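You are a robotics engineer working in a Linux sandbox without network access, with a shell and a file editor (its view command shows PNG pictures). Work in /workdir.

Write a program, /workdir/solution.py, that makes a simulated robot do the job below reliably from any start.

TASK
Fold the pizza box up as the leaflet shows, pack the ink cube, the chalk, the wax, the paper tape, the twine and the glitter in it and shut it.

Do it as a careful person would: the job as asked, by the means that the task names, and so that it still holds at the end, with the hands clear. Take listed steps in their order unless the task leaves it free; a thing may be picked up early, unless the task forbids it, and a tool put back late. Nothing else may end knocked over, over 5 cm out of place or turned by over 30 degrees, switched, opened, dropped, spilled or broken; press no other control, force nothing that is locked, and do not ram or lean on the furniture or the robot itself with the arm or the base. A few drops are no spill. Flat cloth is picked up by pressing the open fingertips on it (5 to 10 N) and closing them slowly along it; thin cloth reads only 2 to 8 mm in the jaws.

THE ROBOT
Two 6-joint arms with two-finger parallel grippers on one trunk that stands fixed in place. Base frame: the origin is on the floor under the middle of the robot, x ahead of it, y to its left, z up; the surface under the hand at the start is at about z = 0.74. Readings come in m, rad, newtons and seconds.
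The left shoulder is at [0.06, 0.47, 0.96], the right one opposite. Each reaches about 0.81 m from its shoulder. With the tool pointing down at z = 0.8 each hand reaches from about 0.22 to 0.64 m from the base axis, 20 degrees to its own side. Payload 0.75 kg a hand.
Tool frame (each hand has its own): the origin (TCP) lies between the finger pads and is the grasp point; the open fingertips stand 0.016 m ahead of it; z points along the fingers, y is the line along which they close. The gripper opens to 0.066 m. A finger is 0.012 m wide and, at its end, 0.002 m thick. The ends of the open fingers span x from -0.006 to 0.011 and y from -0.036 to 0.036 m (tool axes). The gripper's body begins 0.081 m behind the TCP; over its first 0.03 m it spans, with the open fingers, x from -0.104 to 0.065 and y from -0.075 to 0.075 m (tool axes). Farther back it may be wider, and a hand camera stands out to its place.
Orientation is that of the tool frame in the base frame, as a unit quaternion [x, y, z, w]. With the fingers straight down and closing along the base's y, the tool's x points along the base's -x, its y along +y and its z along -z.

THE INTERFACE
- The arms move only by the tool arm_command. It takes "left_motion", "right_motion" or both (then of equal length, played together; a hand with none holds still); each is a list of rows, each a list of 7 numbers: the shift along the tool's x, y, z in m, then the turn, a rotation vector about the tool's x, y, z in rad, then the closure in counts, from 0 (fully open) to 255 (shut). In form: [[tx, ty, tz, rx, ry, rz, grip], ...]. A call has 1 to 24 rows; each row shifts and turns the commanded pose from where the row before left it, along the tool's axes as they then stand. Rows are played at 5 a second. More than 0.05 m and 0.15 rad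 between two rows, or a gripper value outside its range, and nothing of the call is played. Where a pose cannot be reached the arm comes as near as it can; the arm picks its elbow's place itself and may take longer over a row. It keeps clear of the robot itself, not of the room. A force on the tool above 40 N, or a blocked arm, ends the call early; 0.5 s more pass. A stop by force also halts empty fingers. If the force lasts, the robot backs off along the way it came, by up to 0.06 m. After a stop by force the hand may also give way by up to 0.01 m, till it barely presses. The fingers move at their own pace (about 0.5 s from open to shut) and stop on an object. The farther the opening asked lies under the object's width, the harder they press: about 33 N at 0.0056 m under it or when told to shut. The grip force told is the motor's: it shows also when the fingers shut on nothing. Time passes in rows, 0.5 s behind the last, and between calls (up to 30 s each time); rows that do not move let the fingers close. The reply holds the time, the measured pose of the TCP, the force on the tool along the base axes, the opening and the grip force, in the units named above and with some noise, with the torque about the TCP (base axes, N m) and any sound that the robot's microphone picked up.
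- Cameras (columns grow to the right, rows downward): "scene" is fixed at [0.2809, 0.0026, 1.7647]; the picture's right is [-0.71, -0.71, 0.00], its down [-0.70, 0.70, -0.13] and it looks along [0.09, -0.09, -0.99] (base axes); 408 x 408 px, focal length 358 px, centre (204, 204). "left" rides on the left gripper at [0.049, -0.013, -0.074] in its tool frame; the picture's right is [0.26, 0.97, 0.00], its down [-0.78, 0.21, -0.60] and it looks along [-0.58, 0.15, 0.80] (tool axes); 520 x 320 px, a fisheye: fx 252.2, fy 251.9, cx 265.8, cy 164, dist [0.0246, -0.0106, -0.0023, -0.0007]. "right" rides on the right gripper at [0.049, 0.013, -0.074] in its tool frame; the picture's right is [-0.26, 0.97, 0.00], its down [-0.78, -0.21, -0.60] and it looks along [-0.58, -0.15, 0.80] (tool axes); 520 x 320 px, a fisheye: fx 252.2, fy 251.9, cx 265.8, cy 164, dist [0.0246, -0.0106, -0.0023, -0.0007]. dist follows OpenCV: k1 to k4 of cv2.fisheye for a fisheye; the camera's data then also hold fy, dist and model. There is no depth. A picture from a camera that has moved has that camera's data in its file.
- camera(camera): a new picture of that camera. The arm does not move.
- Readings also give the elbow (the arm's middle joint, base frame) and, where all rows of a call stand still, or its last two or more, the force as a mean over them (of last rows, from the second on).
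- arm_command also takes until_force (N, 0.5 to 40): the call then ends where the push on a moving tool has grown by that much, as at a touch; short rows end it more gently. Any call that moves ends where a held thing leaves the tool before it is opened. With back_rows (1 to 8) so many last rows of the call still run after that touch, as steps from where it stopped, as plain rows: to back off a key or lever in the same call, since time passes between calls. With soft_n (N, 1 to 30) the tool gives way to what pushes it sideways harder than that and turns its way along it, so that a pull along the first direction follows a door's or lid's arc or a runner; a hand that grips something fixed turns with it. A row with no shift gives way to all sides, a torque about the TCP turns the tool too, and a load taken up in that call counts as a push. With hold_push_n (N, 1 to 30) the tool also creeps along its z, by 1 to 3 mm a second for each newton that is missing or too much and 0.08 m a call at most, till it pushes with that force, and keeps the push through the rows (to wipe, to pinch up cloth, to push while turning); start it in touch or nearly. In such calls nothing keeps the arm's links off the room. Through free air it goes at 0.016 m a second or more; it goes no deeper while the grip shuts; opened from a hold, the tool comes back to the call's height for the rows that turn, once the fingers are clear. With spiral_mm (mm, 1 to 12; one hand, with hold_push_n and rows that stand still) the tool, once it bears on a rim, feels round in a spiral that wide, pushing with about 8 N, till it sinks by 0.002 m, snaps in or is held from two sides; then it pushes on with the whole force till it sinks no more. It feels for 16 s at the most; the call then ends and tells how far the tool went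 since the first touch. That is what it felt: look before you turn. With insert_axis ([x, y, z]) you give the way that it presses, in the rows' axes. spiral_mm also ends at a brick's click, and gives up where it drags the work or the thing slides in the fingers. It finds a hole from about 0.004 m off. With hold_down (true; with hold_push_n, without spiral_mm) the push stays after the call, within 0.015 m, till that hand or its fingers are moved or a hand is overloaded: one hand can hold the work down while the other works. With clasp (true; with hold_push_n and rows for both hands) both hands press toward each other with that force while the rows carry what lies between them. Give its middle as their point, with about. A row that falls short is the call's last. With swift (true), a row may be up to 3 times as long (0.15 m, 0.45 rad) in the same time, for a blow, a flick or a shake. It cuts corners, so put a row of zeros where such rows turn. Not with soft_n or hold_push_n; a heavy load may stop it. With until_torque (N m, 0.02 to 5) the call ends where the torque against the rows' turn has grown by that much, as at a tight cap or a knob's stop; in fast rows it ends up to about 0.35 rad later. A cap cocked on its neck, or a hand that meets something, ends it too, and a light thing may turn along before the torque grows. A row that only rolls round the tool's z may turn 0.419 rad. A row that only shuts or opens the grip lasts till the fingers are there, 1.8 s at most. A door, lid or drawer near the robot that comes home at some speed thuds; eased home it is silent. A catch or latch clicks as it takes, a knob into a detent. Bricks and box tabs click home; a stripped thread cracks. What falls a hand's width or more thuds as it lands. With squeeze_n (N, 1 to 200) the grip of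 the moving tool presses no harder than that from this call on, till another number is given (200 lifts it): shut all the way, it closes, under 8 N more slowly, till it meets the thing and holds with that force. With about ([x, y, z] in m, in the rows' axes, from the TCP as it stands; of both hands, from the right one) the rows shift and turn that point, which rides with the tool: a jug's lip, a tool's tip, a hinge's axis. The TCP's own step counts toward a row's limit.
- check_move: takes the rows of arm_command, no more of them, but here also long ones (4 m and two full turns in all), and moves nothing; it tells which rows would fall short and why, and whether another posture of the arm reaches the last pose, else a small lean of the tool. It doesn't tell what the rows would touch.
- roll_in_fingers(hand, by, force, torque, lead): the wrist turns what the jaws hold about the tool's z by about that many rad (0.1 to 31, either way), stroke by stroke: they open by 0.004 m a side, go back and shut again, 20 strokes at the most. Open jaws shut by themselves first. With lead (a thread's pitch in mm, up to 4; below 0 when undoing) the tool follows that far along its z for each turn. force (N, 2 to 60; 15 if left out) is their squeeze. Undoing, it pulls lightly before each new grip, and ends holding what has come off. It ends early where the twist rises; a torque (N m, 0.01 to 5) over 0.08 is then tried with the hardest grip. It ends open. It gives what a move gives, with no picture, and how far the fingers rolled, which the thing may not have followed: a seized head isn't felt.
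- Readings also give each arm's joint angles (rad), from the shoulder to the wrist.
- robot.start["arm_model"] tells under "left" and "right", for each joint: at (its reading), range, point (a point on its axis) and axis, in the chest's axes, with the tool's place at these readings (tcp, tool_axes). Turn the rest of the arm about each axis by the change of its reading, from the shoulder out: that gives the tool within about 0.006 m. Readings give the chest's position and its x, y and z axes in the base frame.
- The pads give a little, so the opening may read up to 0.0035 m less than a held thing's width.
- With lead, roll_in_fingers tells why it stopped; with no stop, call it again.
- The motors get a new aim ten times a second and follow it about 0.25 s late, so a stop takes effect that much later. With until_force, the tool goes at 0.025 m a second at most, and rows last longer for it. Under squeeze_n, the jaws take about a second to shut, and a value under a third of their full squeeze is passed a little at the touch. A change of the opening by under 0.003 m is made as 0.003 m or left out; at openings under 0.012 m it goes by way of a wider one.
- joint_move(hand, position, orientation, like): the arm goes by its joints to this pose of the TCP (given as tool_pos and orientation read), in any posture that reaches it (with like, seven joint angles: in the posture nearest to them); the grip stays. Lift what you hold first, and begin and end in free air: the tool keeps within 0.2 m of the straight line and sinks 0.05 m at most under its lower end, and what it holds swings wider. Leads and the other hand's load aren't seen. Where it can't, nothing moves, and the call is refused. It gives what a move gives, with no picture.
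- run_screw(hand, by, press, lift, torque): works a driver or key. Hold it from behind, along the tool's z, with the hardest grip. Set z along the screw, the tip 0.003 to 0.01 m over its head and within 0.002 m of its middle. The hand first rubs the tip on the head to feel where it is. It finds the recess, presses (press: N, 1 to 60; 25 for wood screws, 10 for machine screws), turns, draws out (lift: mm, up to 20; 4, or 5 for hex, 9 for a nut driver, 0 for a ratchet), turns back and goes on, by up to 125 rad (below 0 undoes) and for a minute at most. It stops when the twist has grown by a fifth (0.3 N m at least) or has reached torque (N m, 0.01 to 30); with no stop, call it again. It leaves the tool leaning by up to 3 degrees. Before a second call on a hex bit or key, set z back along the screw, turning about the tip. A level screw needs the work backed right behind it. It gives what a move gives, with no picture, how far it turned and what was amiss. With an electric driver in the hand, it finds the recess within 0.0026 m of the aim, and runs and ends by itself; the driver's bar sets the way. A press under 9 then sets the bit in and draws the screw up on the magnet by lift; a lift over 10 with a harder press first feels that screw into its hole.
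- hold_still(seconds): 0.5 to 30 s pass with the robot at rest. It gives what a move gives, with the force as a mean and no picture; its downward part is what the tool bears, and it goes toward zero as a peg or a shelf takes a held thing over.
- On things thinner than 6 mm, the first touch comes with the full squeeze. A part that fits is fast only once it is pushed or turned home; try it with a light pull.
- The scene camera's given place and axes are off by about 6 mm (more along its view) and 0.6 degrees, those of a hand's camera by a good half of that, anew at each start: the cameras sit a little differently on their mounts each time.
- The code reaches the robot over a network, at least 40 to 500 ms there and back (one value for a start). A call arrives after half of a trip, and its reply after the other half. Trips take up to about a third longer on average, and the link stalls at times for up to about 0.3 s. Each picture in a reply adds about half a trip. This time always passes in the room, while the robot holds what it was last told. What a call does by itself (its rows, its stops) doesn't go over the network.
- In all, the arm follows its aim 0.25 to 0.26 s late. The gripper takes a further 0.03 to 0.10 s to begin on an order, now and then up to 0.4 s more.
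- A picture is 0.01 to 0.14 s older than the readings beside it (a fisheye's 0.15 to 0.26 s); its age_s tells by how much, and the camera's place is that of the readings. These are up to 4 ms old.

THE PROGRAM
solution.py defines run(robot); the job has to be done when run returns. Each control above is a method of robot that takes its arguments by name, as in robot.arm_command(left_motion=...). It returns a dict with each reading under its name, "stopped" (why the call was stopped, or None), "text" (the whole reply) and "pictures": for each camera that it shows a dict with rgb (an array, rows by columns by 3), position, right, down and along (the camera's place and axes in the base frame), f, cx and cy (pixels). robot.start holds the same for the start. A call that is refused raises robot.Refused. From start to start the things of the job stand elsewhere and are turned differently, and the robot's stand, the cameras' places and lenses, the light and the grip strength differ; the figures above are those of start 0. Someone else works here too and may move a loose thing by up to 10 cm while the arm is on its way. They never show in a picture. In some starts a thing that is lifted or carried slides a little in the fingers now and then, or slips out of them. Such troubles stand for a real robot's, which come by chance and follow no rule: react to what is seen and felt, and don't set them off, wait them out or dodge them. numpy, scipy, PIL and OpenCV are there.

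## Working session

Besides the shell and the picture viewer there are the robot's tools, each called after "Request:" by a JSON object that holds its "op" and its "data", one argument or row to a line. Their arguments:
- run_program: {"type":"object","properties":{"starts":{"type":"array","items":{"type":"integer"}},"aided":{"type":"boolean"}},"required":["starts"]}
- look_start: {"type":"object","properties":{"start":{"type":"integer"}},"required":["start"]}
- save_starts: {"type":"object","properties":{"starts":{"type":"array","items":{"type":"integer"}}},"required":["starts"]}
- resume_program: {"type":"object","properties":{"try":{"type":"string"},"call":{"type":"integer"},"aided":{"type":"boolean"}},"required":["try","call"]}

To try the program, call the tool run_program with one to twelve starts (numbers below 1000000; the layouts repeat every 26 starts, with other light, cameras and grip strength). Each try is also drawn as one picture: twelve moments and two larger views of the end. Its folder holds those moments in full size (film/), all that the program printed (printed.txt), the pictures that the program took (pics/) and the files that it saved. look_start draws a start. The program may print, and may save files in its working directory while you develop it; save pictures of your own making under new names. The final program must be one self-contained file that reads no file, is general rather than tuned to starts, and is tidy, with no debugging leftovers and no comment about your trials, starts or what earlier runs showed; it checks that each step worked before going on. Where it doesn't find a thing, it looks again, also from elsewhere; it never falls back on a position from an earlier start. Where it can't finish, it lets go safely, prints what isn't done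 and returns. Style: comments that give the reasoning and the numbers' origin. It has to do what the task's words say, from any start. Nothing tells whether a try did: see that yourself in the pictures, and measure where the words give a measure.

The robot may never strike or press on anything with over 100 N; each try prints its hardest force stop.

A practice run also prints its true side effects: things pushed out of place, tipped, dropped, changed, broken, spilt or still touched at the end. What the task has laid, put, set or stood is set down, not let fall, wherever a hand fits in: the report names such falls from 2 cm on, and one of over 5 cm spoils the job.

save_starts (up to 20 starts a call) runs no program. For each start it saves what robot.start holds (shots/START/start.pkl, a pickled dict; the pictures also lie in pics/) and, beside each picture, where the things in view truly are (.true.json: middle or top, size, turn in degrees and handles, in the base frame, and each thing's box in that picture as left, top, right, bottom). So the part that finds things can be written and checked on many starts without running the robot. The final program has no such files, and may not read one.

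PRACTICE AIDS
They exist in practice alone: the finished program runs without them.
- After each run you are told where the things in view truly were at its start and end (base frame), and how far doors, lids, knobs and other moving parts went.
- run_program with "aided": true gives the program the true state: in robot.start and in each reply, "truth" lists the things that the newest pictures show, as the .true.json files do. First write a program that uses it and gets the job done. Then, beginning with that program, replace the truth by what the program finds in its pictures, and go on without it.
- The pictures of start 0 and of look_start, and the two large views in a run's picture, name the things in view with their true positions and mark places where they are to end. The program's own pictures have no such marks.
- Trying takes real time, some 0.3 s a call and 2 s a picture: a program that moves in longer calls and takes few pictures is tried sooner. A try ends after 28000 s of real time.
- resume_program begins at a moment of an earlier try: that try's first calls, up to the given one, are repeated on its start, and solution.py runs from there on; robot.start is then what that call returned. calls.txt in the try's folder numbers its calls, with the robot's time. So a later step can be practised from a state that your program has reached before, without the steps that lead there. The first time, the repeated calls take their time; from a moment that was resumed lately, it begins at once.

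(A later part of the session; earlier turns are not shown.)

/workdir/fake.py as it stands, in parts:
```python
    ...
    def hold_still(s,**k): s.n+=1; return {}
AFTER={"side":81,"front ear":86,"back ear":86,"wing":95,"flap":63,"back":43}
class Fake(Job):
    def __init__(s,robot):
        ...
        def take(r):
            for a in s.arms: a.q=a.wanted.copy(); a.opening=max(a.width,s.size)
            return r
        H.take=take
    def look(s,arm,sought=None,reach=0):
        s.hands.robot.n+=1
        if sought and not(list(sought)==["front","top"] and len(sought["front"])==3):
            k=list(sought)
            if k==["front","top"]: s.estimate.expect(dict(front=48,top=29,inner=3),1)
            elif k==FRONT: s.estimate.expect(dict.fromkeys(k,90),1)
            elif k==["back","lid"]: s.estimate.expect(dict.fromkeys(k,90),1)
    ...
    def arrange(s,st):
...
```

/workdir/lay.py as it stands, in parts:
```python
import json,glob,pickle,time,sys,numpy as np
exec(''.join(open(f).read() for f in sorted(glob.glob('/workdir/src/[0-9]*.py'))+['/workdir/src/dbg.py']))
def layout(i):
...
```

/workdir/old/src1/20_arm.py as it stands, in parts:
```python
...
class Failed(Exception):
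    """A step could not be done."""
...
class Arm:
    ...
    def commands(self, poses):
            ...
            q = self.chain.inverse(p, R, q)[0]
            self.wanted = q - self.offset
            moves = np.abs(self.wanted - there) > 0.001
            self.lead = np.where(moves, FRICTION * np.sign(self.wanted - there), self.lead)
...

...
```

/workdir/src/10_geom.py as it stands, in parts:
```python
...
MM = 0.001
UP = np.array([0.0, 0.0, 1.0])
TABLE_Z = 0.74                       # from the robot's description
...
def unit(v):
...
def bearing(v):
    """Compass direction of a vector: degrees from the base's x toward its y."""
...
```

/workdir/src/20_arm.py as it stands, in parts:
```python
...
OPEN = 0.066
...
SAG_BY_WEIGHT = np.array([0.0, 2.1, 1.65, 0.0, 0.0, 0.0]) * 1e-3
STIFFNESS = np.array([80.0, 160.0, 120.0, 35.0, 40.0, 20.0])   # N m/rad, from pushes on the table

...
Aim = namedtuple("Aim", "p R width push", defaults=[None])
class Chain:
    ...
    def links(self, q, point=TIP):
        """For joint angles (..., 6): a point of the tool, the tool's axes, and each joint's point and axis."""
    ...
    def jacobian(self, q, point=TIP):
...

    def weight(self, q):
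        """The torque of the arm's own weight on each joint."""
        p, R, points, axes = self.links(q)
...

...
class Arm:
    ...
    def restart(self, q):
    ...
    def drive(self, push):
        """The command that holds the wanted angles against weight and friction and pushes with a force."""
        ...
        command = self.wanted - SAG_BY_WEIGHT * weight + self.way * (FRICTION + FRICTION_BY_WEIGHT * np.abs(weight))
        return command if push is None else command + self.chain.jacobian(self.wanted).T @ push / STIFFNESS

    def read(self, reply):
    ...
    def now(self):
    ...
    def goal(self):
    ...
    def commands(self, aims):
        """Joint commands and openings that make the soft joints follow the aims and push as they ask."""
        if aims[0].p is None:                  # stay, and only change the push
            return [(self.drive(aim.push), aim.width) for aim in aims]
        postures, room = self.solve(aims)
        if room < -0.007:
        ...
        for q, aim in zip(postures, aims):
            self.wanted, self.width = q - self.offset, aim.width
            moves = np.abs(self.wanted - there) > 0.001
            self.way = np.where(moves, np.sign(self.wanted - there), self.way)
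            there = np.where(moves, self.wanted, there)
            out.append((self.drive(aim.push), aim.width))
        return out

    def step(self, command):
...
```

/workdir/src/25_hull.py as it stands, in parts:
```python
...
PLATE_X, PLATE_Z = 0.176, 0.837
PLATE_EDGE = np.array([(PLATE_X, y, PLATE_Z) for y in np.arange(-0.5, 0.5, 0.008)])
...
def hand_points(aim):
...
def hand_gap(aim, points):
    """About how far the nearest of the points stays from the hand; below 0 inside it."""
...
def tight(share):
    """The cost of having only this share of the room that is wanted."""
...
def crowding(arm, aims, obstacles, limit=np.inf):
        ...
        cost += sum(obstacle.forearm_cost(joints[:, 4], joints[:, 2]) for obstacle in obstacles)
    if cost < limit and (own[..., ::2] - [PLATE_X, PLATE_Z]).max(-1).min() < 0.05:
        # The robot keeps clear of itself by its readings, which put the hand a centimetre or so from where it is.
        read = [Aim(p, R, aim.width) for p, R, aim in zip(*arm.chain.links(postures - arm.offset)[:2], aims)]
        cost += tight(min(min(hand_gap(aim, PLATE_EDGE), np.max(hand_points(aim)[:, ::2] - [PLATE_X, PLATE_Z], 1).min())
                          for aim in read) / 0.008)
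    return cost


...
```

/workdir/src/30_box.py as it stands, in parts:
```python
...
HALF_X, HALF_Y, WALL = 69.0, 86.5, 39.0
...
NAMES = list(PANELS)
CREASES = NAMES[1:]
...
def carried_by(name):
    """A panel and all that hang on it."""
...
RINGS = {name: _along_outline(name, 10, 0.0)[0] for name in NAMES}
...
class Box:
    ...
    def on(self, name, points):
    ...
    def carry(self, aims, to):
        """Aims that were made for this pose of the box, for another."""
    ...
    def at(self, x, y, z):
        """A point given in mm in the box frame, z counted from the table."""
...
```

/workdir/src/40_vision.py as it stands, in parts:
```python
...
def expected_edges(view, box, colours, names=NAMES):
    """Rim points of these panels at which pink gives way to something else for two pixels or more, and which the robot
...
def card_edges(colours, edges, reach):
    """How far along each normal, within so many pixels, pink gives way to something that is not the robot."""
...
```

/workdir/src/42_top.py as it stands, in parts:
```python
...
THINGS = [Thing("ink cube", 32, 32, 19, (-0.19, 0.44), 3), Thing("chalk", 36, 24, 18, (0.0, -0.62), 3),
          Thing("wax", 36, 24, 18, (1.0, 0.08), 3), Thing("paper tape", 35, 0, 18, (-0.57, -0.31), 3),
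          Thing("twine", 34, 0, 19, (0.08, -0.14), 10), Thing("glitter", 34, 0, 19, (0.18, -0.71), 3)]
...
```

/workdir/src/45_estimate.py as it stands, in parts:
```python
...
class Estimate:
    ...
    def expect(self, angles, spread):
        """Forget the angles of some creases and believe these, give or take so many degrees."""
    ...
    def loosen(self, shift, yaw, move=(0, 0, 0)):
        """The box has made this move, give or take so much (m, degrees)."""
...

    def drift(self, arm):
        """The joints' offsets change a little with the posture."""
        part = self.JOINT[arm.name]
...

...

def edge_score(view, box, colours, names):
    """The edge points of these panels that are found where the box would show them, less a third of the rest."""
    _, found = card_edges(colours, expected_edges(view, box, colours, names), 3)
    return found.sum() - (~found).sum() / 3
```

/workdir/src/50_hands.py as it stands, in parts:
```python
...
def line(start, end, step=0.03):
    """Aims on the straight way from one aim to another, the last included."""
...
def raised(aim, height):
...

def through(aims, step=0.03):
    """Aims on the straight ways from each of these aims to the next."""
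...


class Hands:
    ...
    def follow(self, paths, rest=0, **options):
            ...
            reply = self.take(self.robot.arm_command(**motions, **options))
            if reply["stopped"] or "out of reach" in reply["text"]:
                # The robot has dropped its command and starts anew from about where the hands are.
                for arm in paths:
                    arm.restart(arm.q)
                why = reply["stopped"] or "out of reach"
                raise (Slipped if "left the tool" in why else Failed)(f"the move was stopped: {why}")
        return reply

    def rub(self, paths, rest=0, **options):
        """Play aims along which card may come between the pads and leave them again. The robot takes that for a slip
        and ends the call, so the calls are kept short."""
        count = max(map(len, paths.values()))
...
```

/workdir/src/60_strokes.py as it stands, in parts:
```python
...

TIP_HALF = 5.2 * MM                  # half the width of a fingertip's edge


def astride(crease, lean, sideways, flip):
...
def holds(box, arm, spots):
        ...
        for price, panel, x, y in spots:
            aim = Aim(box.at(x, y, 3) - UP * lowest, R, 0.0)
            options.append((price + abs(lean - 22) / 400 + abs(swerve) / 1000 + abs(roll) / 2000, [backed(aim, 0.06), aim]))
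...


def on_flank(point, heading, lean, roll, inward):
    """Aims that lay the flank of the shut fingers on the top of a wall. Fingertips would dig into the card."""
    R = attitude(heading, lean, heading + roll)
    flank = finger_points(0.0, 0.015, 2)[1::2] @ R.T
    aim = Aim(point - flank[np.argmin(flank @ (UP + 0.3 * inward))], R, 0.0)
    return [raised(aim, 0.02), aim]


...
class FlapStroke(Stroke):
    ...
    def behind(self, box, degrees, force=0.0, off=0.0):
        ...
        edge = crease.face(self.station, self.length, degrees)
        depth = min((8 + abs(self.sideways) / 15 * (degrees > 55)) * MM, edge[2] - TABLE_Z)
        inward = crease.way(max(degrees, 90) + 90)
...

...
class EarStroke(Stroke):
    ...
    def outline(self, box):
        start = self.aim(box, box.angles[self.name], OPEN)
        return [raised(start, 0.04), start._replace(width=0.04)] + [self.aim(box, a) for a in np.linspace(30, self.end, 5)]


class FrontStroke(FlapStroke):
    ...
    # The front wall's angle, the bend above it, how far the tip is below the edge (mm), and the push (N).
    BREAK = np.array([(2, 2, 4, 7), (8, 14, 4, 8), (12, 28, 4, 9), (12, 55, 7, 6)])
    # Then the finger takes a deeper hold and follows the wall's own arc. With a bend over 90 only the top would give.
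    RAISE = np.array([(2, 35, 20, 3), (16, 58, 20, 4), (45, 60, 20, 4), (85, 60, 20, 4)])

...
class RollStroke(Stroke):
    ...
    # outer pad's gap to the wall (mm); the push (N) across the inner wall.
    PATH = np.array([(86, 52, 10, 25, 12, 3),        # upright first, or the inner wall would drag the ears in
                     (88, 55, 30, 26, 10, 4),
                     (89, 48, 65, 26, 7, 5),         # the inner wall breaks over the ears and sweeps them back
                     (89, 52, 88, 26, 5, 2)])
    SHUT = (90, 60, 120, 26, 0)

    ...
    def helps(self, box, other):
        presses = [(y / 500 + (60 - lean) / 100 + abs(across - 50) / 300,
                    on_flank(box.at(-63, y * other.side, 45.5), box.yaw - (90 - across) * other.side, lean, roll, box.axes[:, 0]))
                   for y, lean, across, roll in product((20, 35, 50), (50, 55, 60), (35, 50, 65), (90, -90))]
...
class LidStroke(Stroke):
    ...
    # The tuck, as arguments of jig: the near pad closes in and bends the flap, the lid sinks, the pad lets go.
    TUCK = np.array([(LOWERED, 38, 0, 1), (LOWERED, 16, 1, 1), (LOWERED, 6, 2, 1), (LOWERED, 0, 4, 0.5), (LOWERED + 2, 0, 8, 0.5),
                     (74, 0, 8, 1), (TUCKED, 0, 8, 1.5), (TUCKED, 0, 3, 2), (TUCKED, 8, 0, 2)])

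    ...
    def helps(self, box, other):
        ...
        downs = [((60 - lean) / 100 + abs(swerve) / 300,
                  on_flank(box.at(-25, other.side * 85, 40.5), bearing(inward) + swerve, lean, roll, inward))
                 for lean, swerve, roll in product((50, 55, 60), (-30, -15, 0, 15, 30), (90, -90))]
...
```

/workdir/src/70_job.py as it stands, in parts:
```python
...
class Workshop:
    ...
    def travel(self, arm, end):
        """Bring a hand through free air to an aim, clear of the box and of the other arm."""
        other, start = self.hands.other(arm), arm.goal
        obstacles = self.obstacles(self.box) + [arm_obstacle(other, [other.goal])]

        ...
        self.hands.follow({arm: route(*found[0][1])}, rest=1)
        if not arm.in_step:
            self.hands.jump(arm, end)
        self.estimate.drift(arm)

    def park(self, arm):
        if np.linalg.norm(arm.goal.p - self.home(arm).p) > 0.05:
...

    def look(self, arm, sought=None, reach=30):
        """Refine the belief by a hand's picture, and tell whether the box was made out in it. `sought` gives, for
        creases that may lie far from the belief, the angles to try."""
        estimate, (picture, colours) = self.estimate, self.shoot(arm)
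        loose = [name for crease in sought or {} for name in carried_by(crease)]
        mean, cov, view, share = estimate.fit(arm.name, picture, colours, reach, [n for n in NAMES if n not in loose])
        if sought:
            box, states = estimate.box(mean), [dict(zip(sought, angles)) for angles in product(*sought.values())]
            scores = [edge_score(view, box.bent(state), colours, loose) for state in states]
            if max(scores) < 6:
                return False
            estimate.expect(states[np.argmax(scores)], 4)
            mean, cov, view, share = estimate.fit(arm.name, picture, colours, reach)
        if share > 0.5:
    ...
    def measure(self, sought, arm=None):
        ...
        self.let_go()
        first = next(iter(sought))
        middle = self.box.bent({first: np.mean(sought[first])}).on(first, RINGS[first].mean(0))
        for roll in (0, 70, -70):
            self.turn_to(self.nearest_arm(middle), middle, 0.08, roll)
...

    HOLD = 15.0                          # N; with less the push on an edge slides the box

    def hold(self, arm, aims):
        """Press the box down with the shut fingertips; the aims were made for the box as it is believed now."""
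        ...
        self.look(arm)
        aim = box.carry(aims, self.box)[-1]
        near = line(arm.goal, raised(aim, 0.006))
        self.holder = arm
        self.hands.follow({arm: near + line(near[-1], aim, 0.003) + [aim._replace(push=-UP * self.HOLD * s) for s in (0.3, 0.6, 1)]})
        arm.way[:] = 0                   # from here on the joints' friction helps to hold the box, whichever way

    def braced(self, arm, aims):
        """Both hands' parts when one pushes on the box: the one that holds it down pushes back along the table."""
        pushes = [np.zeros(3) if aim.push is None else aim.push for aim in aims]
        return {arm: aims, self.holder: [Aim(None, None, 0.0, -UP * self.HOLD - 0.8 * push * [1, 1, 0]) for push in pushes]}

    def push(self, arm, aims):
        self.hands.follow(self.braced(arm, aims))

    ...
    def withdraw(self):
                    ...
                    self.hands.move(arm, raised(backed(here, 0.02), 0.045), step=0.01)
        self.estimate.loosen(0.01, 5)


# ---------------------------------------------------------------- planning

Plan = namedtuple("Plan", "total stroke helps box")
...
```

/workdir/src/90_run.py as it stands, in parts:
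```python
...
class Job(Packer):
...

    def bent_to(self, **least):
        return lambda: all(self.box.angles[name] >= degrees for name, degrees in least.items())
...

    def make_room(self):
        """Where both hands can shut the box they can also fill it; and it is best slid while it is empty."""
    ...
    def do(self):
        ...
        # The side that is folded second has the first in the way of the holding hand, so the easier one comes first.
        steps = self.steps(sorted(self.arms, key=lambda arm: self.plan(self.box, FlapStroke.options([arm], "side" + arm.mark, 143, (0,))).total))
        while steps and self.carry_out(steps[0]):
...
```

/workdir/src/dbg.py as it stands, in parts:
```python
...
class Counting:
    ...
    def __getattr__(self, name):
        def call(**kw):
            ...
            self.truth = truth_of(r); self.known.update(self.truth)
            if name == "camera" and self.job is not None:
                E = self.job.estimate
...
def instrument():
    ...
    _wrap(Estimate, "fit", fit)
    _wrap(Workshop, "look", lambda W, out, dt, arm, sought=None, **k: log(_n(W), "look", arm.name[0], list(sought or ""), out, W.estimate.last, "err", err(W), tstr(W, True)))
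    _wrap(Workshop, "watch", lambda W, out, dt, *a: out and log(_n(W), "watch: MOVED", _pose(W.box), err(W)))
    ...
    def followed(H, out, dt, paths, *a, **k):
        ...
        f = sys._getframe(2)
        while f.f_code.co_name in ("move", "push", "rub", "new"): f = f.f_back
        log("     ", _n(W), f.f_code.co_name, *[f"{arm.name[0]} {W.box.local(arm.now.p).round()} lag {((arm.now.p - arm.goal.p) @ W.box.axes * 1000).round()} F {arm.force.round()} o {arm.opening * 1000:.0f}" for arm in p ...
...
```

```bash
cd /workdir && cp -r src src_073 && python3 - <<'EOF'
import re
def sub(path, old, new, count=1):
    s=open(path).read()
    assert s.count(old)>=1, (path, old)
    assert count!=1 or s.count(old)==1, (path, old, s.count(old))
    open(path,'w').write(s.replace(old,new))

# --- arm
f='src/20_arm.py'
sub(f,'STIFFNESS = np.array([80.0, 160.0, 120.0, 35.0, 40.0, 20.0])   # N m/rad, from pushes on the table',
      'STIFFNESS = np.array([74.0, 265.0, 285.0, 51.0, 130.0, 15.0])   # N m/rad, from pushes on the table')
sub(f,'''        return command if push is None else command + self.chain.jacobian(self.wanted).T @ push / STIFFNESS
''','''        return command + self.chain.give(self.wanted, push)
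''')
sub(f,'''    def weight(self, q):
''','''    def give(self, q, push):
        """How far the soft joints yield when the fingertips push with a force."""
        return np.zeros(6) if push is None else self.jacobian(q).T @ push / STIFFNESS

    def weight(self, q):
''')
sub(f,'''        """Joint commands and openings that make the soft joints follow the aims and push as they ask."""
        if aims[0].p is None:                  # stay, and only change the push
            return [(self.drive(aim.push), aim.width) for aim in aims]
''','''        """Joint commands and openings that make the soft joints follow the aims and push as they ask. The fingers
        obey about one row sooner than the arm, so they are told one row later."""
        if aims[0].p is None:                  # stay, and only change the push
            return [(self.drive(aim.push), self.width) for aim in aims]
''')
sub(f,'''            self.wanted, self.width = q - self.offset, aim.width
''','''            self.wanted = q - self.offset
''')
sub(f,'''            out.append((self.drive(aim.push), aim.width))
        return out
''','''            out.append((self.drive(aim.push), self.width))
            self.width = aim.width
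        return out if out[-1][1] == self.width else out + [(out[-1][0], self.width)]
''')

# --- hull
f='src/25_hull.py'
sub(f,'''    if cost < limit and (own[..., ::2] - [PLATE_X, PLATE_Z]).max(-1).min() < 0.05:
        # The robot keeps clear of itself by its readings, which put the hand a centimetre or so from where it is.
        read = [Aim(p, R, aim.width) for p, R, aim in zip(*arm.chain.links(postures - arm.offset)[:2], aims)]
        cost += tight(min(min(hand_gap(aim, PLATE_EDGE), np.max(hand_points(aim)[:, ::2] - [PLATE_X, PLATE_Z], 1).min())
                          for aim in read) / 0.008)
''','''    if cost < limit and (own[..., ::2] - [PLATE_X, PLATE_Z]).max(-1).min() < 0.07:
        # The robot keeps its commands clear of itself: off the true pose by the joints' offsets and by any push.
        told = postures - arm.offset + [arm.chain.give(q, aim.push) for q, aim in zip(postures, aims)]
        told = [Aim(p, R, aim.width) for p, R, aim in zip(*arm.chain.links(told)[:2], aims)]
        cost += tight(min(min(hand_gap(aim, PLATE_EDGE), np.max(hand_points(aim)[:, ::2] - [PLATE_X, PLATE_Z], 1).min())
                          for aim in told) / 0.008)
''')

# --- estimate
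f='src/45_estimate.py'
sub(f,'''    def drift(self, arm):
''','''    def unsettle(self, creases, degrees):
        """These creases may have turned by about so much."""
        for crease in creases:
            i = self.ANGLES.start + CREASES.index(crease)
            self.cov[i, i] += np.radians(degrees) ** 2

    def drift(self, arm):
''')
sub(f,'''def edge_score(view, box, colours, names):
    """The edge points of these panels that are found where the box would show them, less a third of the rest."""
    _, found = card_edges(colours, expected_edges(view, box, colours, names), 3)
    return found.sum() - (~found).sum() / 3
''','''def edge_score(view, box, colours, names):
    """The edge points of these panels that are found where the box would show them, less a third of the rest."""
    _, found = card_edges(colours, expected_edges(view, box, colours, names), 3)
    return found.sum() - (~found).sum() / 3


def states(ranges):
    """All combinations of the angles that some creases may have."""
    return [dict(zip(ranges, angles)) for angles in product(*ranges.values())]
''')

# --- hands
f='src/50_hands.py'
sub(f,'''            if reply["stopped"] or "out of reach" in reply["text"]:
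                # The robot has dropped its command and starts anew from about where the hands are.
                for arm in paths:
                    arm.restart(arm.q)
                why = reply["stopped"] or "out of reach"
                raise (Slipped if "left the tool" in why else Failed)(f"the move was stopped: {why}")
        return reply
''','''            for arm in paths:
                arm.in_step &= f"{arm.name} hand out of reach" not in reply["text"]
            if reply["stopped"]:
                # The robot has dropped both commands and starts anew from about where the hands are.
                for arm in self.arms.values():
                    arm.restart(arm.q)
                raise (Slipped if "left the tool" in reply["stopped"] else Failed)(reply["stopped"].split(";")[0])
        return reply
''')

# --- workshop
f='src/70_job.py'
sub(f,'''        other, start = self.hands.other(arm), arm.goal
''','''        if not arm.in_step:
            with suppress(self.hands.robot.Refused):
                self.hands.jump(arm, arm.now)
        other, start = self.hands.other(arm), arm.goal
''')
sub(f,'''        if not arm.in_step:
            self.hands.jump(arm, end)
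''','''        if not arm.in_step or np.linalg.norm(arm.now.p - end.p) > 0.01:
            self.hands.jump(arm, end)
''')
sub(f,'''    def look(self, arm, sought=None, reach=30):
        """Refine the belief by a hand's picture, and tell whether the box was made out in it. `sought` gives, for
        creases that may lie far from the belief, the angles to try."""
        estimate, (picture, colours) = self.estimate, self.shoot(arm)
        loose = [name for crease in sought or {} for name in carried_by(crease)]
        mean, cov, view, share = estimate.fit(arm.name, picture, colours, reach, [n for n in NAMES if n not in loose])
        if sought:
            box, states = estimate.box(mean), [dict(zip(sought, angles)) for angles in product(*sought.values())]
            scores = [edge_score(view, box.bent(state), colours, loose) for state in states]
            if max(scores) < 6:
                return False
            estimate.expect(states[np.argmax(scores)], 4)
''','''    def look(self, arm, sought=None, reach=30):
        """Refine the belief by a hand's picture, and tell whether the box was made out in it. `sought` lists the
        states to try for creases that may lie far from the belief."""
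        estimate, (picture, colours) = self.estimate, self.shoot(arm)
        loose = [name for crease in sought[0] for name in carried_by(crease)] if sought else []
        mean, cov, view, share = estimate.fit(arm.name, picture, colours, reach, [n for n in NAMES if n not in loose])
        if sought:
            box = estimate.box(mean)
            best = max(sought, key=lambda state: edge_score(view, box.bent(state), colours, NAMES))
            if edge_score(view, box.bent(best), colours, loose) < 6:
                return False
            estimate.expect(best, 3)
''')
sub(f,'''        first = next(iter(sought))
        middle = self.box.bent({first: np.mean(sought[first])}).on(first, RINGS[first].mean(0))
''','''        first = next(iter(sought[0]))
        middle = self.box.bent(sought[len(sought) // 2]).on(first, RINGS[first].mean(0))
''')
sub(f,'''    HOLD = 15.0                          # N; with less the push on an edge slides the box

''','')
sub(f,'''        aim = box.carry(aims, self.box)[-1]
        near = line(arm.goal, raised(aim, 0.006))
        self.holder = arm
        self.hands.follow({arm: near + line(near[-1], aim, 0.003) + [aim._replace(push=-UP * self.HOLD * s) for s in (0.3, 0.6, 1)]})
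        arm.way[:] = 0                   # from here on the joints' friction helps to hold the box, whichever way
''','''        self.holder = arm
        self.press(arm, box.carry(aims, self.box)[-1])
        arm.way[:] = 0                   # from here on the joints' friction helps to hold the box, whichever way

    def press(self, arm, aim):
        """Come down on something and push as the aim asks, counting from where the fingers truly meet it."""
        near, way = line(arm.goal, raised(aim, 0.006)), unit(aim.push)
        self.hands.follow({arm: near + line(near[-1], aim._replace(push=None), 0.003) + [aim._replace(push=f * way) for f in (3, 6)]})
        arm.wanted = arm.q.copy()
        self.hands.follow({arm: [staying(push) for push in np.linspace(6 * way, aim.push, 3)[1:]]})
''')
sub(f,'''self.holder: [Aim(None, None, 0.0, -UP * self.HOLD - 0.8 * push * [1, 1, 0]) for push in pushes]}''',
      '''self.holder: [staying(HOLD - 0.8 * push * [1, 1, 0]) for push in pushes]}''')
sub(f,'''        self.estimate.loosen(0.01, 5)


''','''        self.estimate.loosen(0.01, 5)
        self.estimate.unsettle([name for name in CREASES if self.box.angles[name] > 5], 4)


''')
f='src/50_hands.py'
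sub(f,'''def through(aims, step=0.03):''','''def staying(push):
    """The aim of a hand that stays where it is and only changes its push."""
    return Aim(None, None, None, push)


def through(aims, step=0.03):''')

# --- strokes
f='src/60_strokes.py'
sub(f,'''TIP_HALF = 5.2 * MM                  # half the width of a fingertip's edge
''','''TIP_HALF = 5.2 * MM                  # half the width of a fingertip's edge
HOLD = -21.0 * UP                    # N; with less the push on an edge slides the box
''')
sub(f,'aim = Aim(box.at(x, y, 3) - UP * lowest, R, 0.0)','aim = Aim(box.at(x, y, 3) - UP * lowest, R, 0.0, HOLD)')
sub(f,'''def on_flank(point, heading, lean, roll, inward):
    """Aims that lay the flank of the shut fingers on the top of a wall. Fingertips would dig into the card."""''',
'''def on_flank(point, heading, lean, roll, inward, force):
    """Aims that press the flank of the shut fingers on the top of a wall. Fingertips would dig into the card."""''')
sub(f,'(UP + 0.3 * inward))], R, 0.0)','(UP + 0.3 * inward))], R, 0.0, force * (0.15 * inward - UP))')
sub(f,"depth = min((8 + abs(self.sideways) / 15 * (degrees > 55)) * MM, edge[2] - TABLE_Z)",
      "depth = min((0.27 * self.length + abs(self.sideways) / 15 * (degrees > 55)) * MM, edge[2] - TABLE_Z)")
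sub(f,'''        return [raised(start, 0.04), start._replace(width=0.04)] + [self.aim(box, a) for a in np.linspace(30, self.end, 5)]
''','''        return ([raised(start, 0.04), start._replace(width=0.04)] + [self.aim(box, a) for a in np.linspace(30, self.end, 5)]
                + [self.last(box)])

    def last(self, box):
        """A crease stays anywhere within some 8 degrees of its rest, so the side is left as upright as it will stay."""
        return self.aim(box, 90, upright=89)
''')
sub(f,"BREAK = np.array([(2, 2, 4, 7), (8, 14, 4, 8), (12, 28, 4, 9), (12, 55, 7, 6)])","BREAK = np.array([(2, 2, 4, 9), (8, 14, 4, 10), (12, 28, 4, 11), (12, 55, 7, 7.5)])")
sub(f,"RAISE = np.array([(2, 35, 20, 3), (16, 58, 20, 4), (45, 60, 20, 4), (85, 60, 20, 4)])","RAISE = np.array([(2, 35, 20, 4), (16, 58, 20, 5), (45, 60, 20, 5), (85, 60, 20, 5)])")
sub(f,'''    PATH = np.array([(86, 52, 10, 25, 12, 3),        # upright first, or the inner wall would drag the ears in
                     (88, 55, 30, 26, 10, 4),
                     (89, 48, 65, 26, 7, 5),         # the inner wall breaks over the ears and sweeps them back
                     (89, 52, 88, 26, 5, 2)])
''','''    PATH = np.array([(86, 52, 10, 25, 12, 4),        # upright first, or the inner wall would drag the ears in
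                     (88, 55, 30, 26, 10, 6),
                     (89, 48, 65, 26, 7, 7.5),       # the inner wall breaks over the ears and sweeps them back
                     (89, 52, 88, 26, 5, 3)])
    LATCH = 31                                       # N at the most; the tabs click at about 27
''')
sub(f,'''on_flank(box.at(-63, y * other.side, 45.5), box.yaw - (90 - across) * other.side, lean, roll, box.axes[:, 0]))''',
      '''on_flank(box.at(-63, y * other.side, 45.5), box.yaw - (90 - across) * other.side, lean, roll, box.axes[:, 0], self.LATCH))''')
sub(f,'''    TUCK = np.array([(LOWERED, 38, 0, 1), (LOWERED, 16, 1, 1), (LOWERED, 6, 2, 1), (LOWERED, 0, 4, 0.5), (LOWERED + 2, 0, 8, 0.5),
                     (74, 0, 8, 1), (TUCKED, 0, 8, 1.5), (TUCKED, 0, 3, 2), (TUCKED, 8, 0, 2)])''',
'''    TUCK = np.array([(LOWERED, 38, 0, 1.5), (LOWERED, 16, 1.5, 1.5), (LOWERED, 6, 3, 1.5), (LOWERED, 0, 5, 1), (LOWERED + 2, 0, 11, 1),
                     (74, 0, 11, 1.5), (TUCKED, 0, 11, 2.5), (TUCKED, 0, 4, 3), (TUCKED, 8, 0, 3)])''')
sub(f,"bearing(inward) + swerve, lean, roll, inward))","bearing(inward) + swerve, lean, roll, inward, 14))")
EOF
cat > src/80_fold.py <<'EOF'


# ---------------------------------------------------------------- folding

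KEPT = 0.57                              # the share of its greatest bend that a crease keeps, as measured
FRONT = carried_by("front")
# The states in which the front wall and the lid come to rest. Others would look much the same from above.
RAISED = states({"front": range(0, 61, 4), "top": range(0, 31, 6), "inner": [2]})
UNROLLED = states({"front": range(46, 59, 4), "top": range(20, 61, 8), "inner": range(0, 71, 10)})
ROLLED = [dict.fromkeys(FRONT, 89)]
UNSHUT = states({"back": range(35, 66, 5), "lid": range(0, 61, 6)}) + states({"back": (75, 82, 89), "lid": range(60, 86, 5)})
SHUT = states({"back": (86, 90), "lid": (90, 94)})


class Folder(Planner):
    """The steps of the leaflet. Each crease is bent well past its place, kept there for two seconds and eased back."""

    def __init__(self, robot):
        super().__init__(robot)
        self.more = dict.fromkeys(CREASES, 0.0)          # degrees to bend further where a crease has kept too little

    def catch_edge(self, stroke, grip):
        """Press a fingertip against the cut edge of a flap that lies flat."""
        box = self.box
        beside = stroke.on_edge(box, 0, off=0.004)
        down = line(stroke.arm.goal, raised(beside, 0.008), 0.02) + line(raised(beside, 0.008), beside, 0.003)
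        across = [beside] * 2 + [stroke.on_edge(box, 0, off=0.002)] + [stroke.on_edge(box, 0, f) for f in (0, 3, 6, 8)]
        across += [stroke.on_edge(box, 2, f) for f in np.linspace(10, grip, 3)]
        # The fingertip bears on the table with 4 N till it has the edge, so that it cannot ride over the card.
        self.push(stroke.arm, down + [aim._replace(push=aim.push - 4 * UP) for aim in across])

    def lift_edge(self, stroke):
        """Lift a flat flap by its cut edge and lay it down again. Tells how far it got."""
        arm, box, angle, asked = stroke.arm, self.box, 0.0, 2.0
        grip = 19 * (WALL / stroke.length) ** 0.5            # N; a shorter flap is the stiffer lever
        self.catch_edge(stroke, grip)
        while asked < angle + 35 and angle < stroke.LIFT:
            # The push follows the flap's true angle, which lags behind the one asked for.
            push = stroke.on_edge(box, angle, grip).push
            self.push(arm, [stroke.on_edge(box, asked + more)._replace(push=push) for more in (2, 4)])
            asked += 4
            rise, run_on = stroke.lifted(box, arm.now)
            if run_on > 0.016:                               # the edge has slipped off the pad
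                self.push(arm, [Aim(arm.now.p + UP * 0.005, arm.goal.R, OPEN)])
                break
            angle = rise
        else:
            back = zip(np.linspace(angle, 10, 4), np.linspace(grip, 0.3 * grip, 4))
            self.push(arm, [stroke.on_edge(box, a, f) for a, f in back] + [stroke.on_edge(box, 10, off=0.004)])
        self.hands.move(arm, raised(stroke.on_edge(box, 0, off=0.004), 0.04), rest=1)
        self.estimate.loosen(0.006, 4)
        return angle

    def bend_flap(self, stroke):
        """Push a flap that stands off the table over, and ease it back. Tells whether it got as far as it should."""
        arm, box, end = stroke.arm, self.box, stroke.end
        start = box.angles[stroke.name]
        angles = np.r_[np.arange(start, 45, 3), np.arange(max(45, start), end - 15, 5)]
        forces = np.interp(angles, [20, 60, 90], [14, 9, 7]) * (WALL / stroke.length) ** 0.5
        ramp = [stroke.behind(box, start, f) for f in np.linspace(0, forces[0], 4)[:-1]]
        self.push(arm, line(arm.goal, stroke.behind(box, start, off=0.005), 0.006) + ramp
                  + [stroke.behind(box, a, f) for a, f in zip(angles, forces)])
        asked, got = angles[-1], stroke.bent(box, arm.now)
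        for _ in range(4):
            if got < end - 3:
                more = np.linspace(asked, asked + min(20, end - got), 4)[1:]
                self.push(arm, [stroke.behind(box, a, 7) for a in more])
                asked, got = more[-1], stroke.bent(box, arm.now)
        self.hands.wait(2)
        rest = KEPT * got - 8
        back = [stroke.behind(box, a, f) for a, f in zip(np.linspace(got, rest, 8), np.linspace(4, 0, 8))]
        clear = stroke.behind(box, rest, off=0.004)
        self.push(arm, back + [clear] + line(clear, raised(clear, 0.038)))
        self.hands.move(arm, arm.goal._replace(width=OPEN), rest=2)
        self.estimate.loosen(0.006, 3)

    def fold_flap(self, name, arms, stations, wanted):
        """Bend a side, a wing or the lid's flap so that it comes to rest at about the wanted angle."""
        stroke = self.get_ready(FlapStroke.options(arms, name, wanted / KEPT + self.more[name], stations)).stroke
        if self.box.angles[name] < 6:
            lifted = self.lift_edge(stroke)
            self.estimate.expect({name: 0.6 * max(0, lifted - 11)}, 2)     # the first 11 degrees are elastic
            if lifted < 17:
                raise Failed("its edge slipped off the finger")
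            self.look(stroke.arm)
        self.bend_flap(stroke)
        self.estimate.expect(dict.fromkeys(carried_by(name)[1:], -6), 6)   # a side's ears rub on the card under them
        self.measure(states({name: range(0, 130, 4)}), stroke.arm)
        short = wanted - self.box.angles[name]
        self.more[name] += np.clip(short, 0, 5) / KEPT if short < 20 else 0     # with more the finger had slipped

    def fold_ear(self, name, arm):
        hands = self.hands
        stroke = self.get_ready(EarStroke.options([arm], name, 86 / KEPT + self.more[name])).stroke
        box = self.box
        start = box.angles[name]
        hands.follow({arm: line(arm.goal, stroke.aim(box, start, 0.04), 0.015) + [stroke.aim(box, start)]}, rest=4, squeeze_n=10)
        if arm.opening < 0.0005:
            raise Failed("the fingers missed it")
        hands.follow({arm: [stroke.aim(box, a) for a in np.linspace(start, stroke.end, 24)]})
        hands.wait(2)
        back, last = [stroke.aim(box, a) for a in np.linspace(stroke.end, 95, 9)], stroke.last(box)
        hands.follow({arm: back + line(back[-1], last, 0.003) + [last._replace(width=0.03)]}, rest=2)
        hands.move(arm, raised(arm.goal, 0.04), raised(arm.goal._replace(width=OPEN), 0.05), rest=1, squeeze_n=200)
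        self.estimate.expect({stroke.side: 83}, 4)
        self.estimate.loosen(0.003, 2)
        self.measure(states({name: range(-10, 130, 5)}), arm)
        self.more[name] = 8 * (40 < self.box.angles[name] < 80)

    def raise_front(self):
        stroke = self.get_ready(FrontStroke.options(self.arms, "front", 88, (0, -15, 15))).stroke
        arm, paths = stroke.arm, [(stroke.RAISE, (42, 32, 20))]
        if self.box.angles["front"] + self.box.angles["top"] < 20:
            paths.insert(0, (stroke.BREAK, (2, 28, 7)))
            if self.lift_edge(stroke) < 17:
                raise Failed("its edge slipped off the finger")
            self.estimate.expect({"front": 2, "top": 2}, 2)
            self.look(arm)
        box = self.box
        for path, rest in paths:
            ramp = [stroke.against(box, *path[0, :3], path[0, 3] * share) for share in (0, 0.3, 0.6)]
            over = [stroke.against(box, *node) for a, b in zip(path, path[1:]) for node in np.linspace(a, b, 8)[1:]]
            self.push(arm, line(arm.goal, stroke.against(box, *path[0, :3], off=0.006), 0.006) + ramp + over)
            self.hands.wait(2)
            back = [stroke.against(box, *node) for node in np.linspace(path[-1], (*rest, 0), 10)]
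            self.push(arm, back + [stroke.against(box, *rest, off=0.006)])
        self.hands.move(arm, raised(arm.goal._replace(width=OPEN), 0.05), rest=1)
        self.estimate.loosen(0.006, 3)
        self.measure(RAISED, arm)

    def roll_front(self):
        """Roll the wall's top and the inner wall over, and press the tabs home."""
        hands, plan = self.hands, self.get_ready(RollStroke.options(self.arms))
        stroke, arm, box = plan.stroke, plan.stroke.arm, self.box
        path, hands.heard = np.vstack([stroke.start(box), stroke.PATH]), ""
        hands.move(arm, stroke.aim(box, *path[0], off=0.016), step=0.015)
        for a, b in zip(path, path[1:]):
            hands.rub(self.braced(arm, [stroke.aim(box, *node) for node in np.linspace(a, b, 9)[1:]]))
        shut = stroke.aim(box, *stroke.SHUT)._replace(width=0.0)
        with suppress(Slipped):
            hands.follow(self.braced(arm, [aim._replace(width=0.0) for aim in line(arm.goal, shut, 0.002)]), rest=4, squeeze_n=9)
        if arm.now.p[2] - shut.p[2] > 0.012:
            raise Failed("the inner wall has caught on the ears")
        self.estimate.expect(dict(zip(FRONT, stroke.SHUT)), 1)
        self.let_go()
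        self.latch(hands.other(arm), plan.box.carry(plan.helps[1], box))
        hands.move(arm, raised(arm.goal, 0.04), raised(arm.goal._replace(width=OPEN), 0.06), rest=1)
        if self.clicked():                                   # the doubled wall traps the front ears, and they the sides
            self.estimate.expect(dict.fromkeys(["side+", "side-", "front ear+", "front ear-"], 89), 2)
        self.estimate.loosen(0.005, 3)
        self.measure(ROLLED + UNROLLED, arm)

    def clicked(self):
        return "click" in self.hands.heard

    def latch(self, arm, aims):
        """Press the ridge of the wall that the other hand pinches, which drives the tabs into their slots."""
        hands, pincher, way = self.hands, self.hands.other(arm), unit(aims[1].push)
        self.travel(arm, aims[0])
        self.press(arm, aims[1]._replace(push=14 * way))
        force = 14
        with suppress(Failed):
            # The reading includes the joints' friction, and the robot stops at 40 N of it.
            while not self.clicked() and arm.force[2] < 35 and force < RollStroke.LATCH + 6:
                force += np.clip((36 - arm.force[2]) / 3, 1.5, 5)
                hands.rub({arm: [staying(force * way)]}, rest=2)
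        # Without the friction of the pinch the same push seats the tabs fully.
        hands.rub({pincher: [pincher.goal._replace(width=0.02)]}, rest=2, squeeze_n=200)
        with suppress(Failed):
            hands.follow({arm: [staying(np.clip(force, 24, RollStroke.LATCH) * way)] * 2}, rest=4)
        hands.follow({arm: [arm.goal] + through([arm.goal, raised(arm.goal, 0.012), raised(backed(arm.goal, 0.04), 0.025)], 0.01)})

    def raise_back(self):
        hands, stroke = self.hands, self.get_ready(BackStroke.options(self.arms, 95)).stroke
        arm, box = stroke.arm, self.box
        start = box.angles["back"]
        hands.follow({arm: line(arm.goal, stroke.aim(box, start, 0.03), 0.015) + [stroke.aim(box, start)]}, rest=4, squeeze_n=10)
        if arm.opening < 0.0005:
            raise Failed("the fingers missed the wing")
        hands.follow({arm: [stroke.aim(box, a) for a in np.linspace(start, stroke.end, 32)]})
        hands.wait(2)
        hands.follow({arm: [stroke.aim(box, a) for a in np.linspace(stroke.end, 50, 12)] + [stroke.aim(box, 50, 0.03)]}, rest=2)
        hands.move(arm, backed(arm.goal, 0.04), backed(arm.goal._replace(width=OPEN), 0.06), rest=1, squeeze_n=200)
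        self.estimate.expect({"lid": 0}, 3)
        self.estimate.unsettle(["wing" + arm.mark, "back ear+", "back ear-"], 3)
        self.estimate.loosen(0.005, 3)
        self.measure(states({"back": range(0, 70, 2)}), arm)

    def lid_strokes(self):
        return LidStroke.options(self.arms, "back", 90, (0, -20, 20))

    def lower_lid(self, stroke, hold):
        """Stand the back wall up and bend the lid down till its flap is about to pass over the front wall."""
        hands, arm, other, box = self.hands, stroke.arm, self.hands.other(stroke.arm), self.box
        self.park(arm)
        self.travel(other, hold[0])
        self.look(other)
        self.press(other, box.carry(hold, self.box)[1])
        self.arrive(arm, stroke.outline(self.box)[0])
        box = self.box
        start = box.angles["back"], box.angles["lid"]
        hands.move(arm, stroke.aim(box, *start, off=0.015), step=0.015)
        hands.move(arm, stroke.aim(box, *start), step=0.005)
        nodes = np.r_[np.linspace(start, (90, start[1]), 9)[1:], np.linspace((90, start[1]), (90, 45), 17)[1:]]
        hands.follow({arm: [stroke.aim(box, *node, 2) for node in nodes]})
        lifted = raised(other.goal, 0.004)
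        hands.follow({other: [other.goal, lifted] + line(lifted, backed(other.goal, 0.08))})
        hands.follow({arm: [stroke.aim(box, 90, a, 2) for a in np.linspace(45, stroke.LOWERED, 9)[1:]]}, rest=1)
        self.estimate.expect({"back": 89, "lid": stroke.LOWERED}, 3)
        self.estimate.loosen(0.006, 2)
        self.look(arm)

    def shut_lid(self):
        self.let_go()
        hands, plan = self.hands, self.arrange(self.lid_strokes())
        stroke, arm, other = plan.stroke, plan.stroke.arm, hands.other(plan.stroke.arm)
        self.lower_lid(stroke, plan.box.carry(plan.helps[0], self.box))
        box, ahead = self.box, self.box.axes[:, 0]
        hands.move(arm, stroke.jig(box, *stroke.TUCK[0]), step=0.004)
        above, clear, stop = plan.box.carry(plan.helps[1], box)
        self.travel(other, above)
        hands.follow({other: line(above, clear, 0.015) + line(clear, stop, 0.003)})
        for a, b in zip(stroke.TUCK, stroke.TUCK[1:]):
            aims = [stroke.jig(box, *node) for node in np.linspace(a, b, 5)[1:]]
            hands.rub({arm: aims, other: [stop._replace(push=-max(0, aim.push @ ahead) * ahead) for aim in aims]})
        # A flap that has missed the way in stands on the front wall and keeps the lid from following.
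        entered = arm.now.p[2] - arm.goal.p[2] < 0.005
        if entered:
            hands.rub({arm: line(arm.goal, stroke.aim(box, 90, stroke.TUCKED, 3), 0.004)})
            hands.follow({arm: [stroke.aim(box, 90, bend, f) for bend, f in ((85, 5), (90, 6), (90, 11)) for _ in range(3)]})
        hands.move(other, clear, raised(clear, 0.08))
        hands.follow({arm: line(arm.goal, raised(arm.goal, 0.02), 0.004) + line(raised(arm.goal, 0.02), raised(arm.goal, 0.08))})
        if not entered:
            raise Failed("the flap did not go in")
        self.estimate.expect({"flap": 88}, 5)
        self.estimate.loosen(0.005, 3)
        self.measure(SHUT + UNSHUT)
EOF
python3 - <<'EOF'
def sub(path, old, new):
    s=open(path).read()
    assert s.count(old)==1, (path, old, s.count(old))
    open(path,'w').write(s.replace(old,new))
f='/workdir/src/80_fold.py'
sub(f," Tells whether it got as far as it should.","")
f='/workdir/src/90_run.py'
s=open(f).read()
a=s.index("    def bent_to"); b=s.index("    def make_room")
s=s[:a]+'''    def bent_to(self, least):
        return lambda: all(self.box.angles[name] >= degrees for name, degrees in least.items())

    def flap_step(self, what, name, arms, stations, wanted, least):
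        return Step(f"fold the {what} up", partial(self.fold_flap, name, arms, stations, wanted),
                    self.bent_to({name: least}), states({name: range(0, 130, 3)}))

    def ear_step(self, ear, arm):
        name, side = ear + arm.mark, "side" + arm.mark
        return Step(f"fold the {arm.name} {ear} in", partial(self.fold_ear, name, arm),
                    self.bent_to({name: 75, side: 72}), states({name: range(-12, 110, 8), side: range(60, 91, 6)}))

    def steps(self, arms):
        """The leaflet's steps, with the packing before the last; of each pair that of the first arm comes first."""
        anywhere, rolled = (0, -25, 25, -50, 50), self.bent_to({"front": 80, "top": 70, "inner": 70})
        return (
            [self.flap_step(arm.name + " side", "side" + arm.mark, [arm], anywhere, 84, 75) for arm in arms]
            + [self.ear_step(ear, arm) for arm in arms for ear in ("front ear", "back ear")]
            + [Step("raise the front wall", self.raise_front, self.bent_to({"front": 30, "top": 10}), RAISED),
               Step("roll the front wall over and lock it", self.roll_front, lambda: self.clicked() and rolled(), ROLLED + UNROLLED)]
            # A wing that leans outward would land on the side wall. The flap is to press against the front wall.
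            + [self.flap_step(arm.name + " wing", "wing" + arm.mark, [arm], (184, 164, 204), 95, 88) for arm in arms]
            + [self.flap_step("lid's flap", "flap", self.arms, anywhere, 64, 55),
               Step("raise the back wall", self.raise_back, self.bent_to({"back": 30}), states({"back": range(0, 70, 2)})),
               Step("make room for the lid", self.make_room, None, None)]
            + [Step(f"pack the {thing.name}", partial(self.pack, thing), partial(self.packed, thing), None) for thing in THINGS]
            + [Step("shut the lid", self.shut_lid, self.bent_to({"back": 82, "lid": 86}), SHUT + UNSHUT)])

'''+s[b:]
s=s.replace('"side" + arm.mark, 143, (0,))','"side" + arm.mark, 147, (0,))')
open(f,'w').write(s)
f='/workdir/src/dbg.py'
sub(f,'list(sought or "")','list(sought[0]) if sought else ""')
sub(f,'W.estimate.last, "err", err(W), tstr(W, True)))','W.estimate.last, "err", err(W), tstr(W, True), f"{dt:.1f}s"))')
sub(f,'''("move", "push", "rub", "new")''','''("move", "push", "rub", "new", "press")''')
sub(f,'''    if name == "camera" and self.job''' .strip(),'''if name == "camera" and self.job''')
f='/workdir/fake.py'
sub(f,'''        if sought and not(list(sought)==["front","top"] and len(sought["front"])==3):
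            k=list(sought)
            if k==["front","top"]: s.estimate.expect(dict(front=48,top=29,inner=3),1)
            elif k==FRONT: s.estimate.expect(dict.fromkeys(k,90),1)''','''        if sought:
            k=list(sought[0])
            if sought is RAISED: s.estimate.expect(dict(front=49,top=23,inner=3),1)
            elif k==FRONT: s.estimate.expect(dict.fromkeys(k,90),1)''')
sub(f,'''            for a in s.arms: a.q=a.wanted.copy(); a.opening=max(a.width,s.size)
''','''            for a in s.arms: a.q=a.wanted.copy(); a.opening=max(a.width,s.size)
            H.heard="click"
''')
sub(f,'AFTER={"side":81','AFTER={"side":84')
EOF
export OMP_NUM_THREADS=1 OPENBLAS_NUM_THREADS=1; time python3 fake.py 0 5
```

```text
 0 [360 -14 -4] s-R0.6 s+L1.5 fe-R0.9 be-R0.8 fe+L0.8 be+L1.2 [405 -29 28] frontR1.6 frontR0.6 [300 -44 4] w-R0.5 w+L0.9 [300 1 12] flapL0.8 [330 -14 -4] backL1.0 backR0.7 inL2/0 chL5/15 waL1/0 paR0/0 twR4/0 glR3/0 backR0.7 | left 0 calls 450 rows 3439 55s
pack the glitter: no hand can bring it into the box
 5 [363 -42 31] s-R1.0 [378 -57 -1] s+L1.3 fe-R0.8 be-R0.7 fe+L0.9 [378 33 -1] be+L0.7 [393 18 -33] frontL1.4 frontL0.6 [303 -27 -1] w-R0.6 w+L0.9 [303 48 15] flapL0.8 [333 33 -1] backL1.0 backL0.7 inL2/0 chL5/15 waL1/0 paR0/0 twR3/0 | left 2 calls 417 rows 3189 52s
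real	1m48.997s
user	1m42.804s
sys	0m2.088s
```

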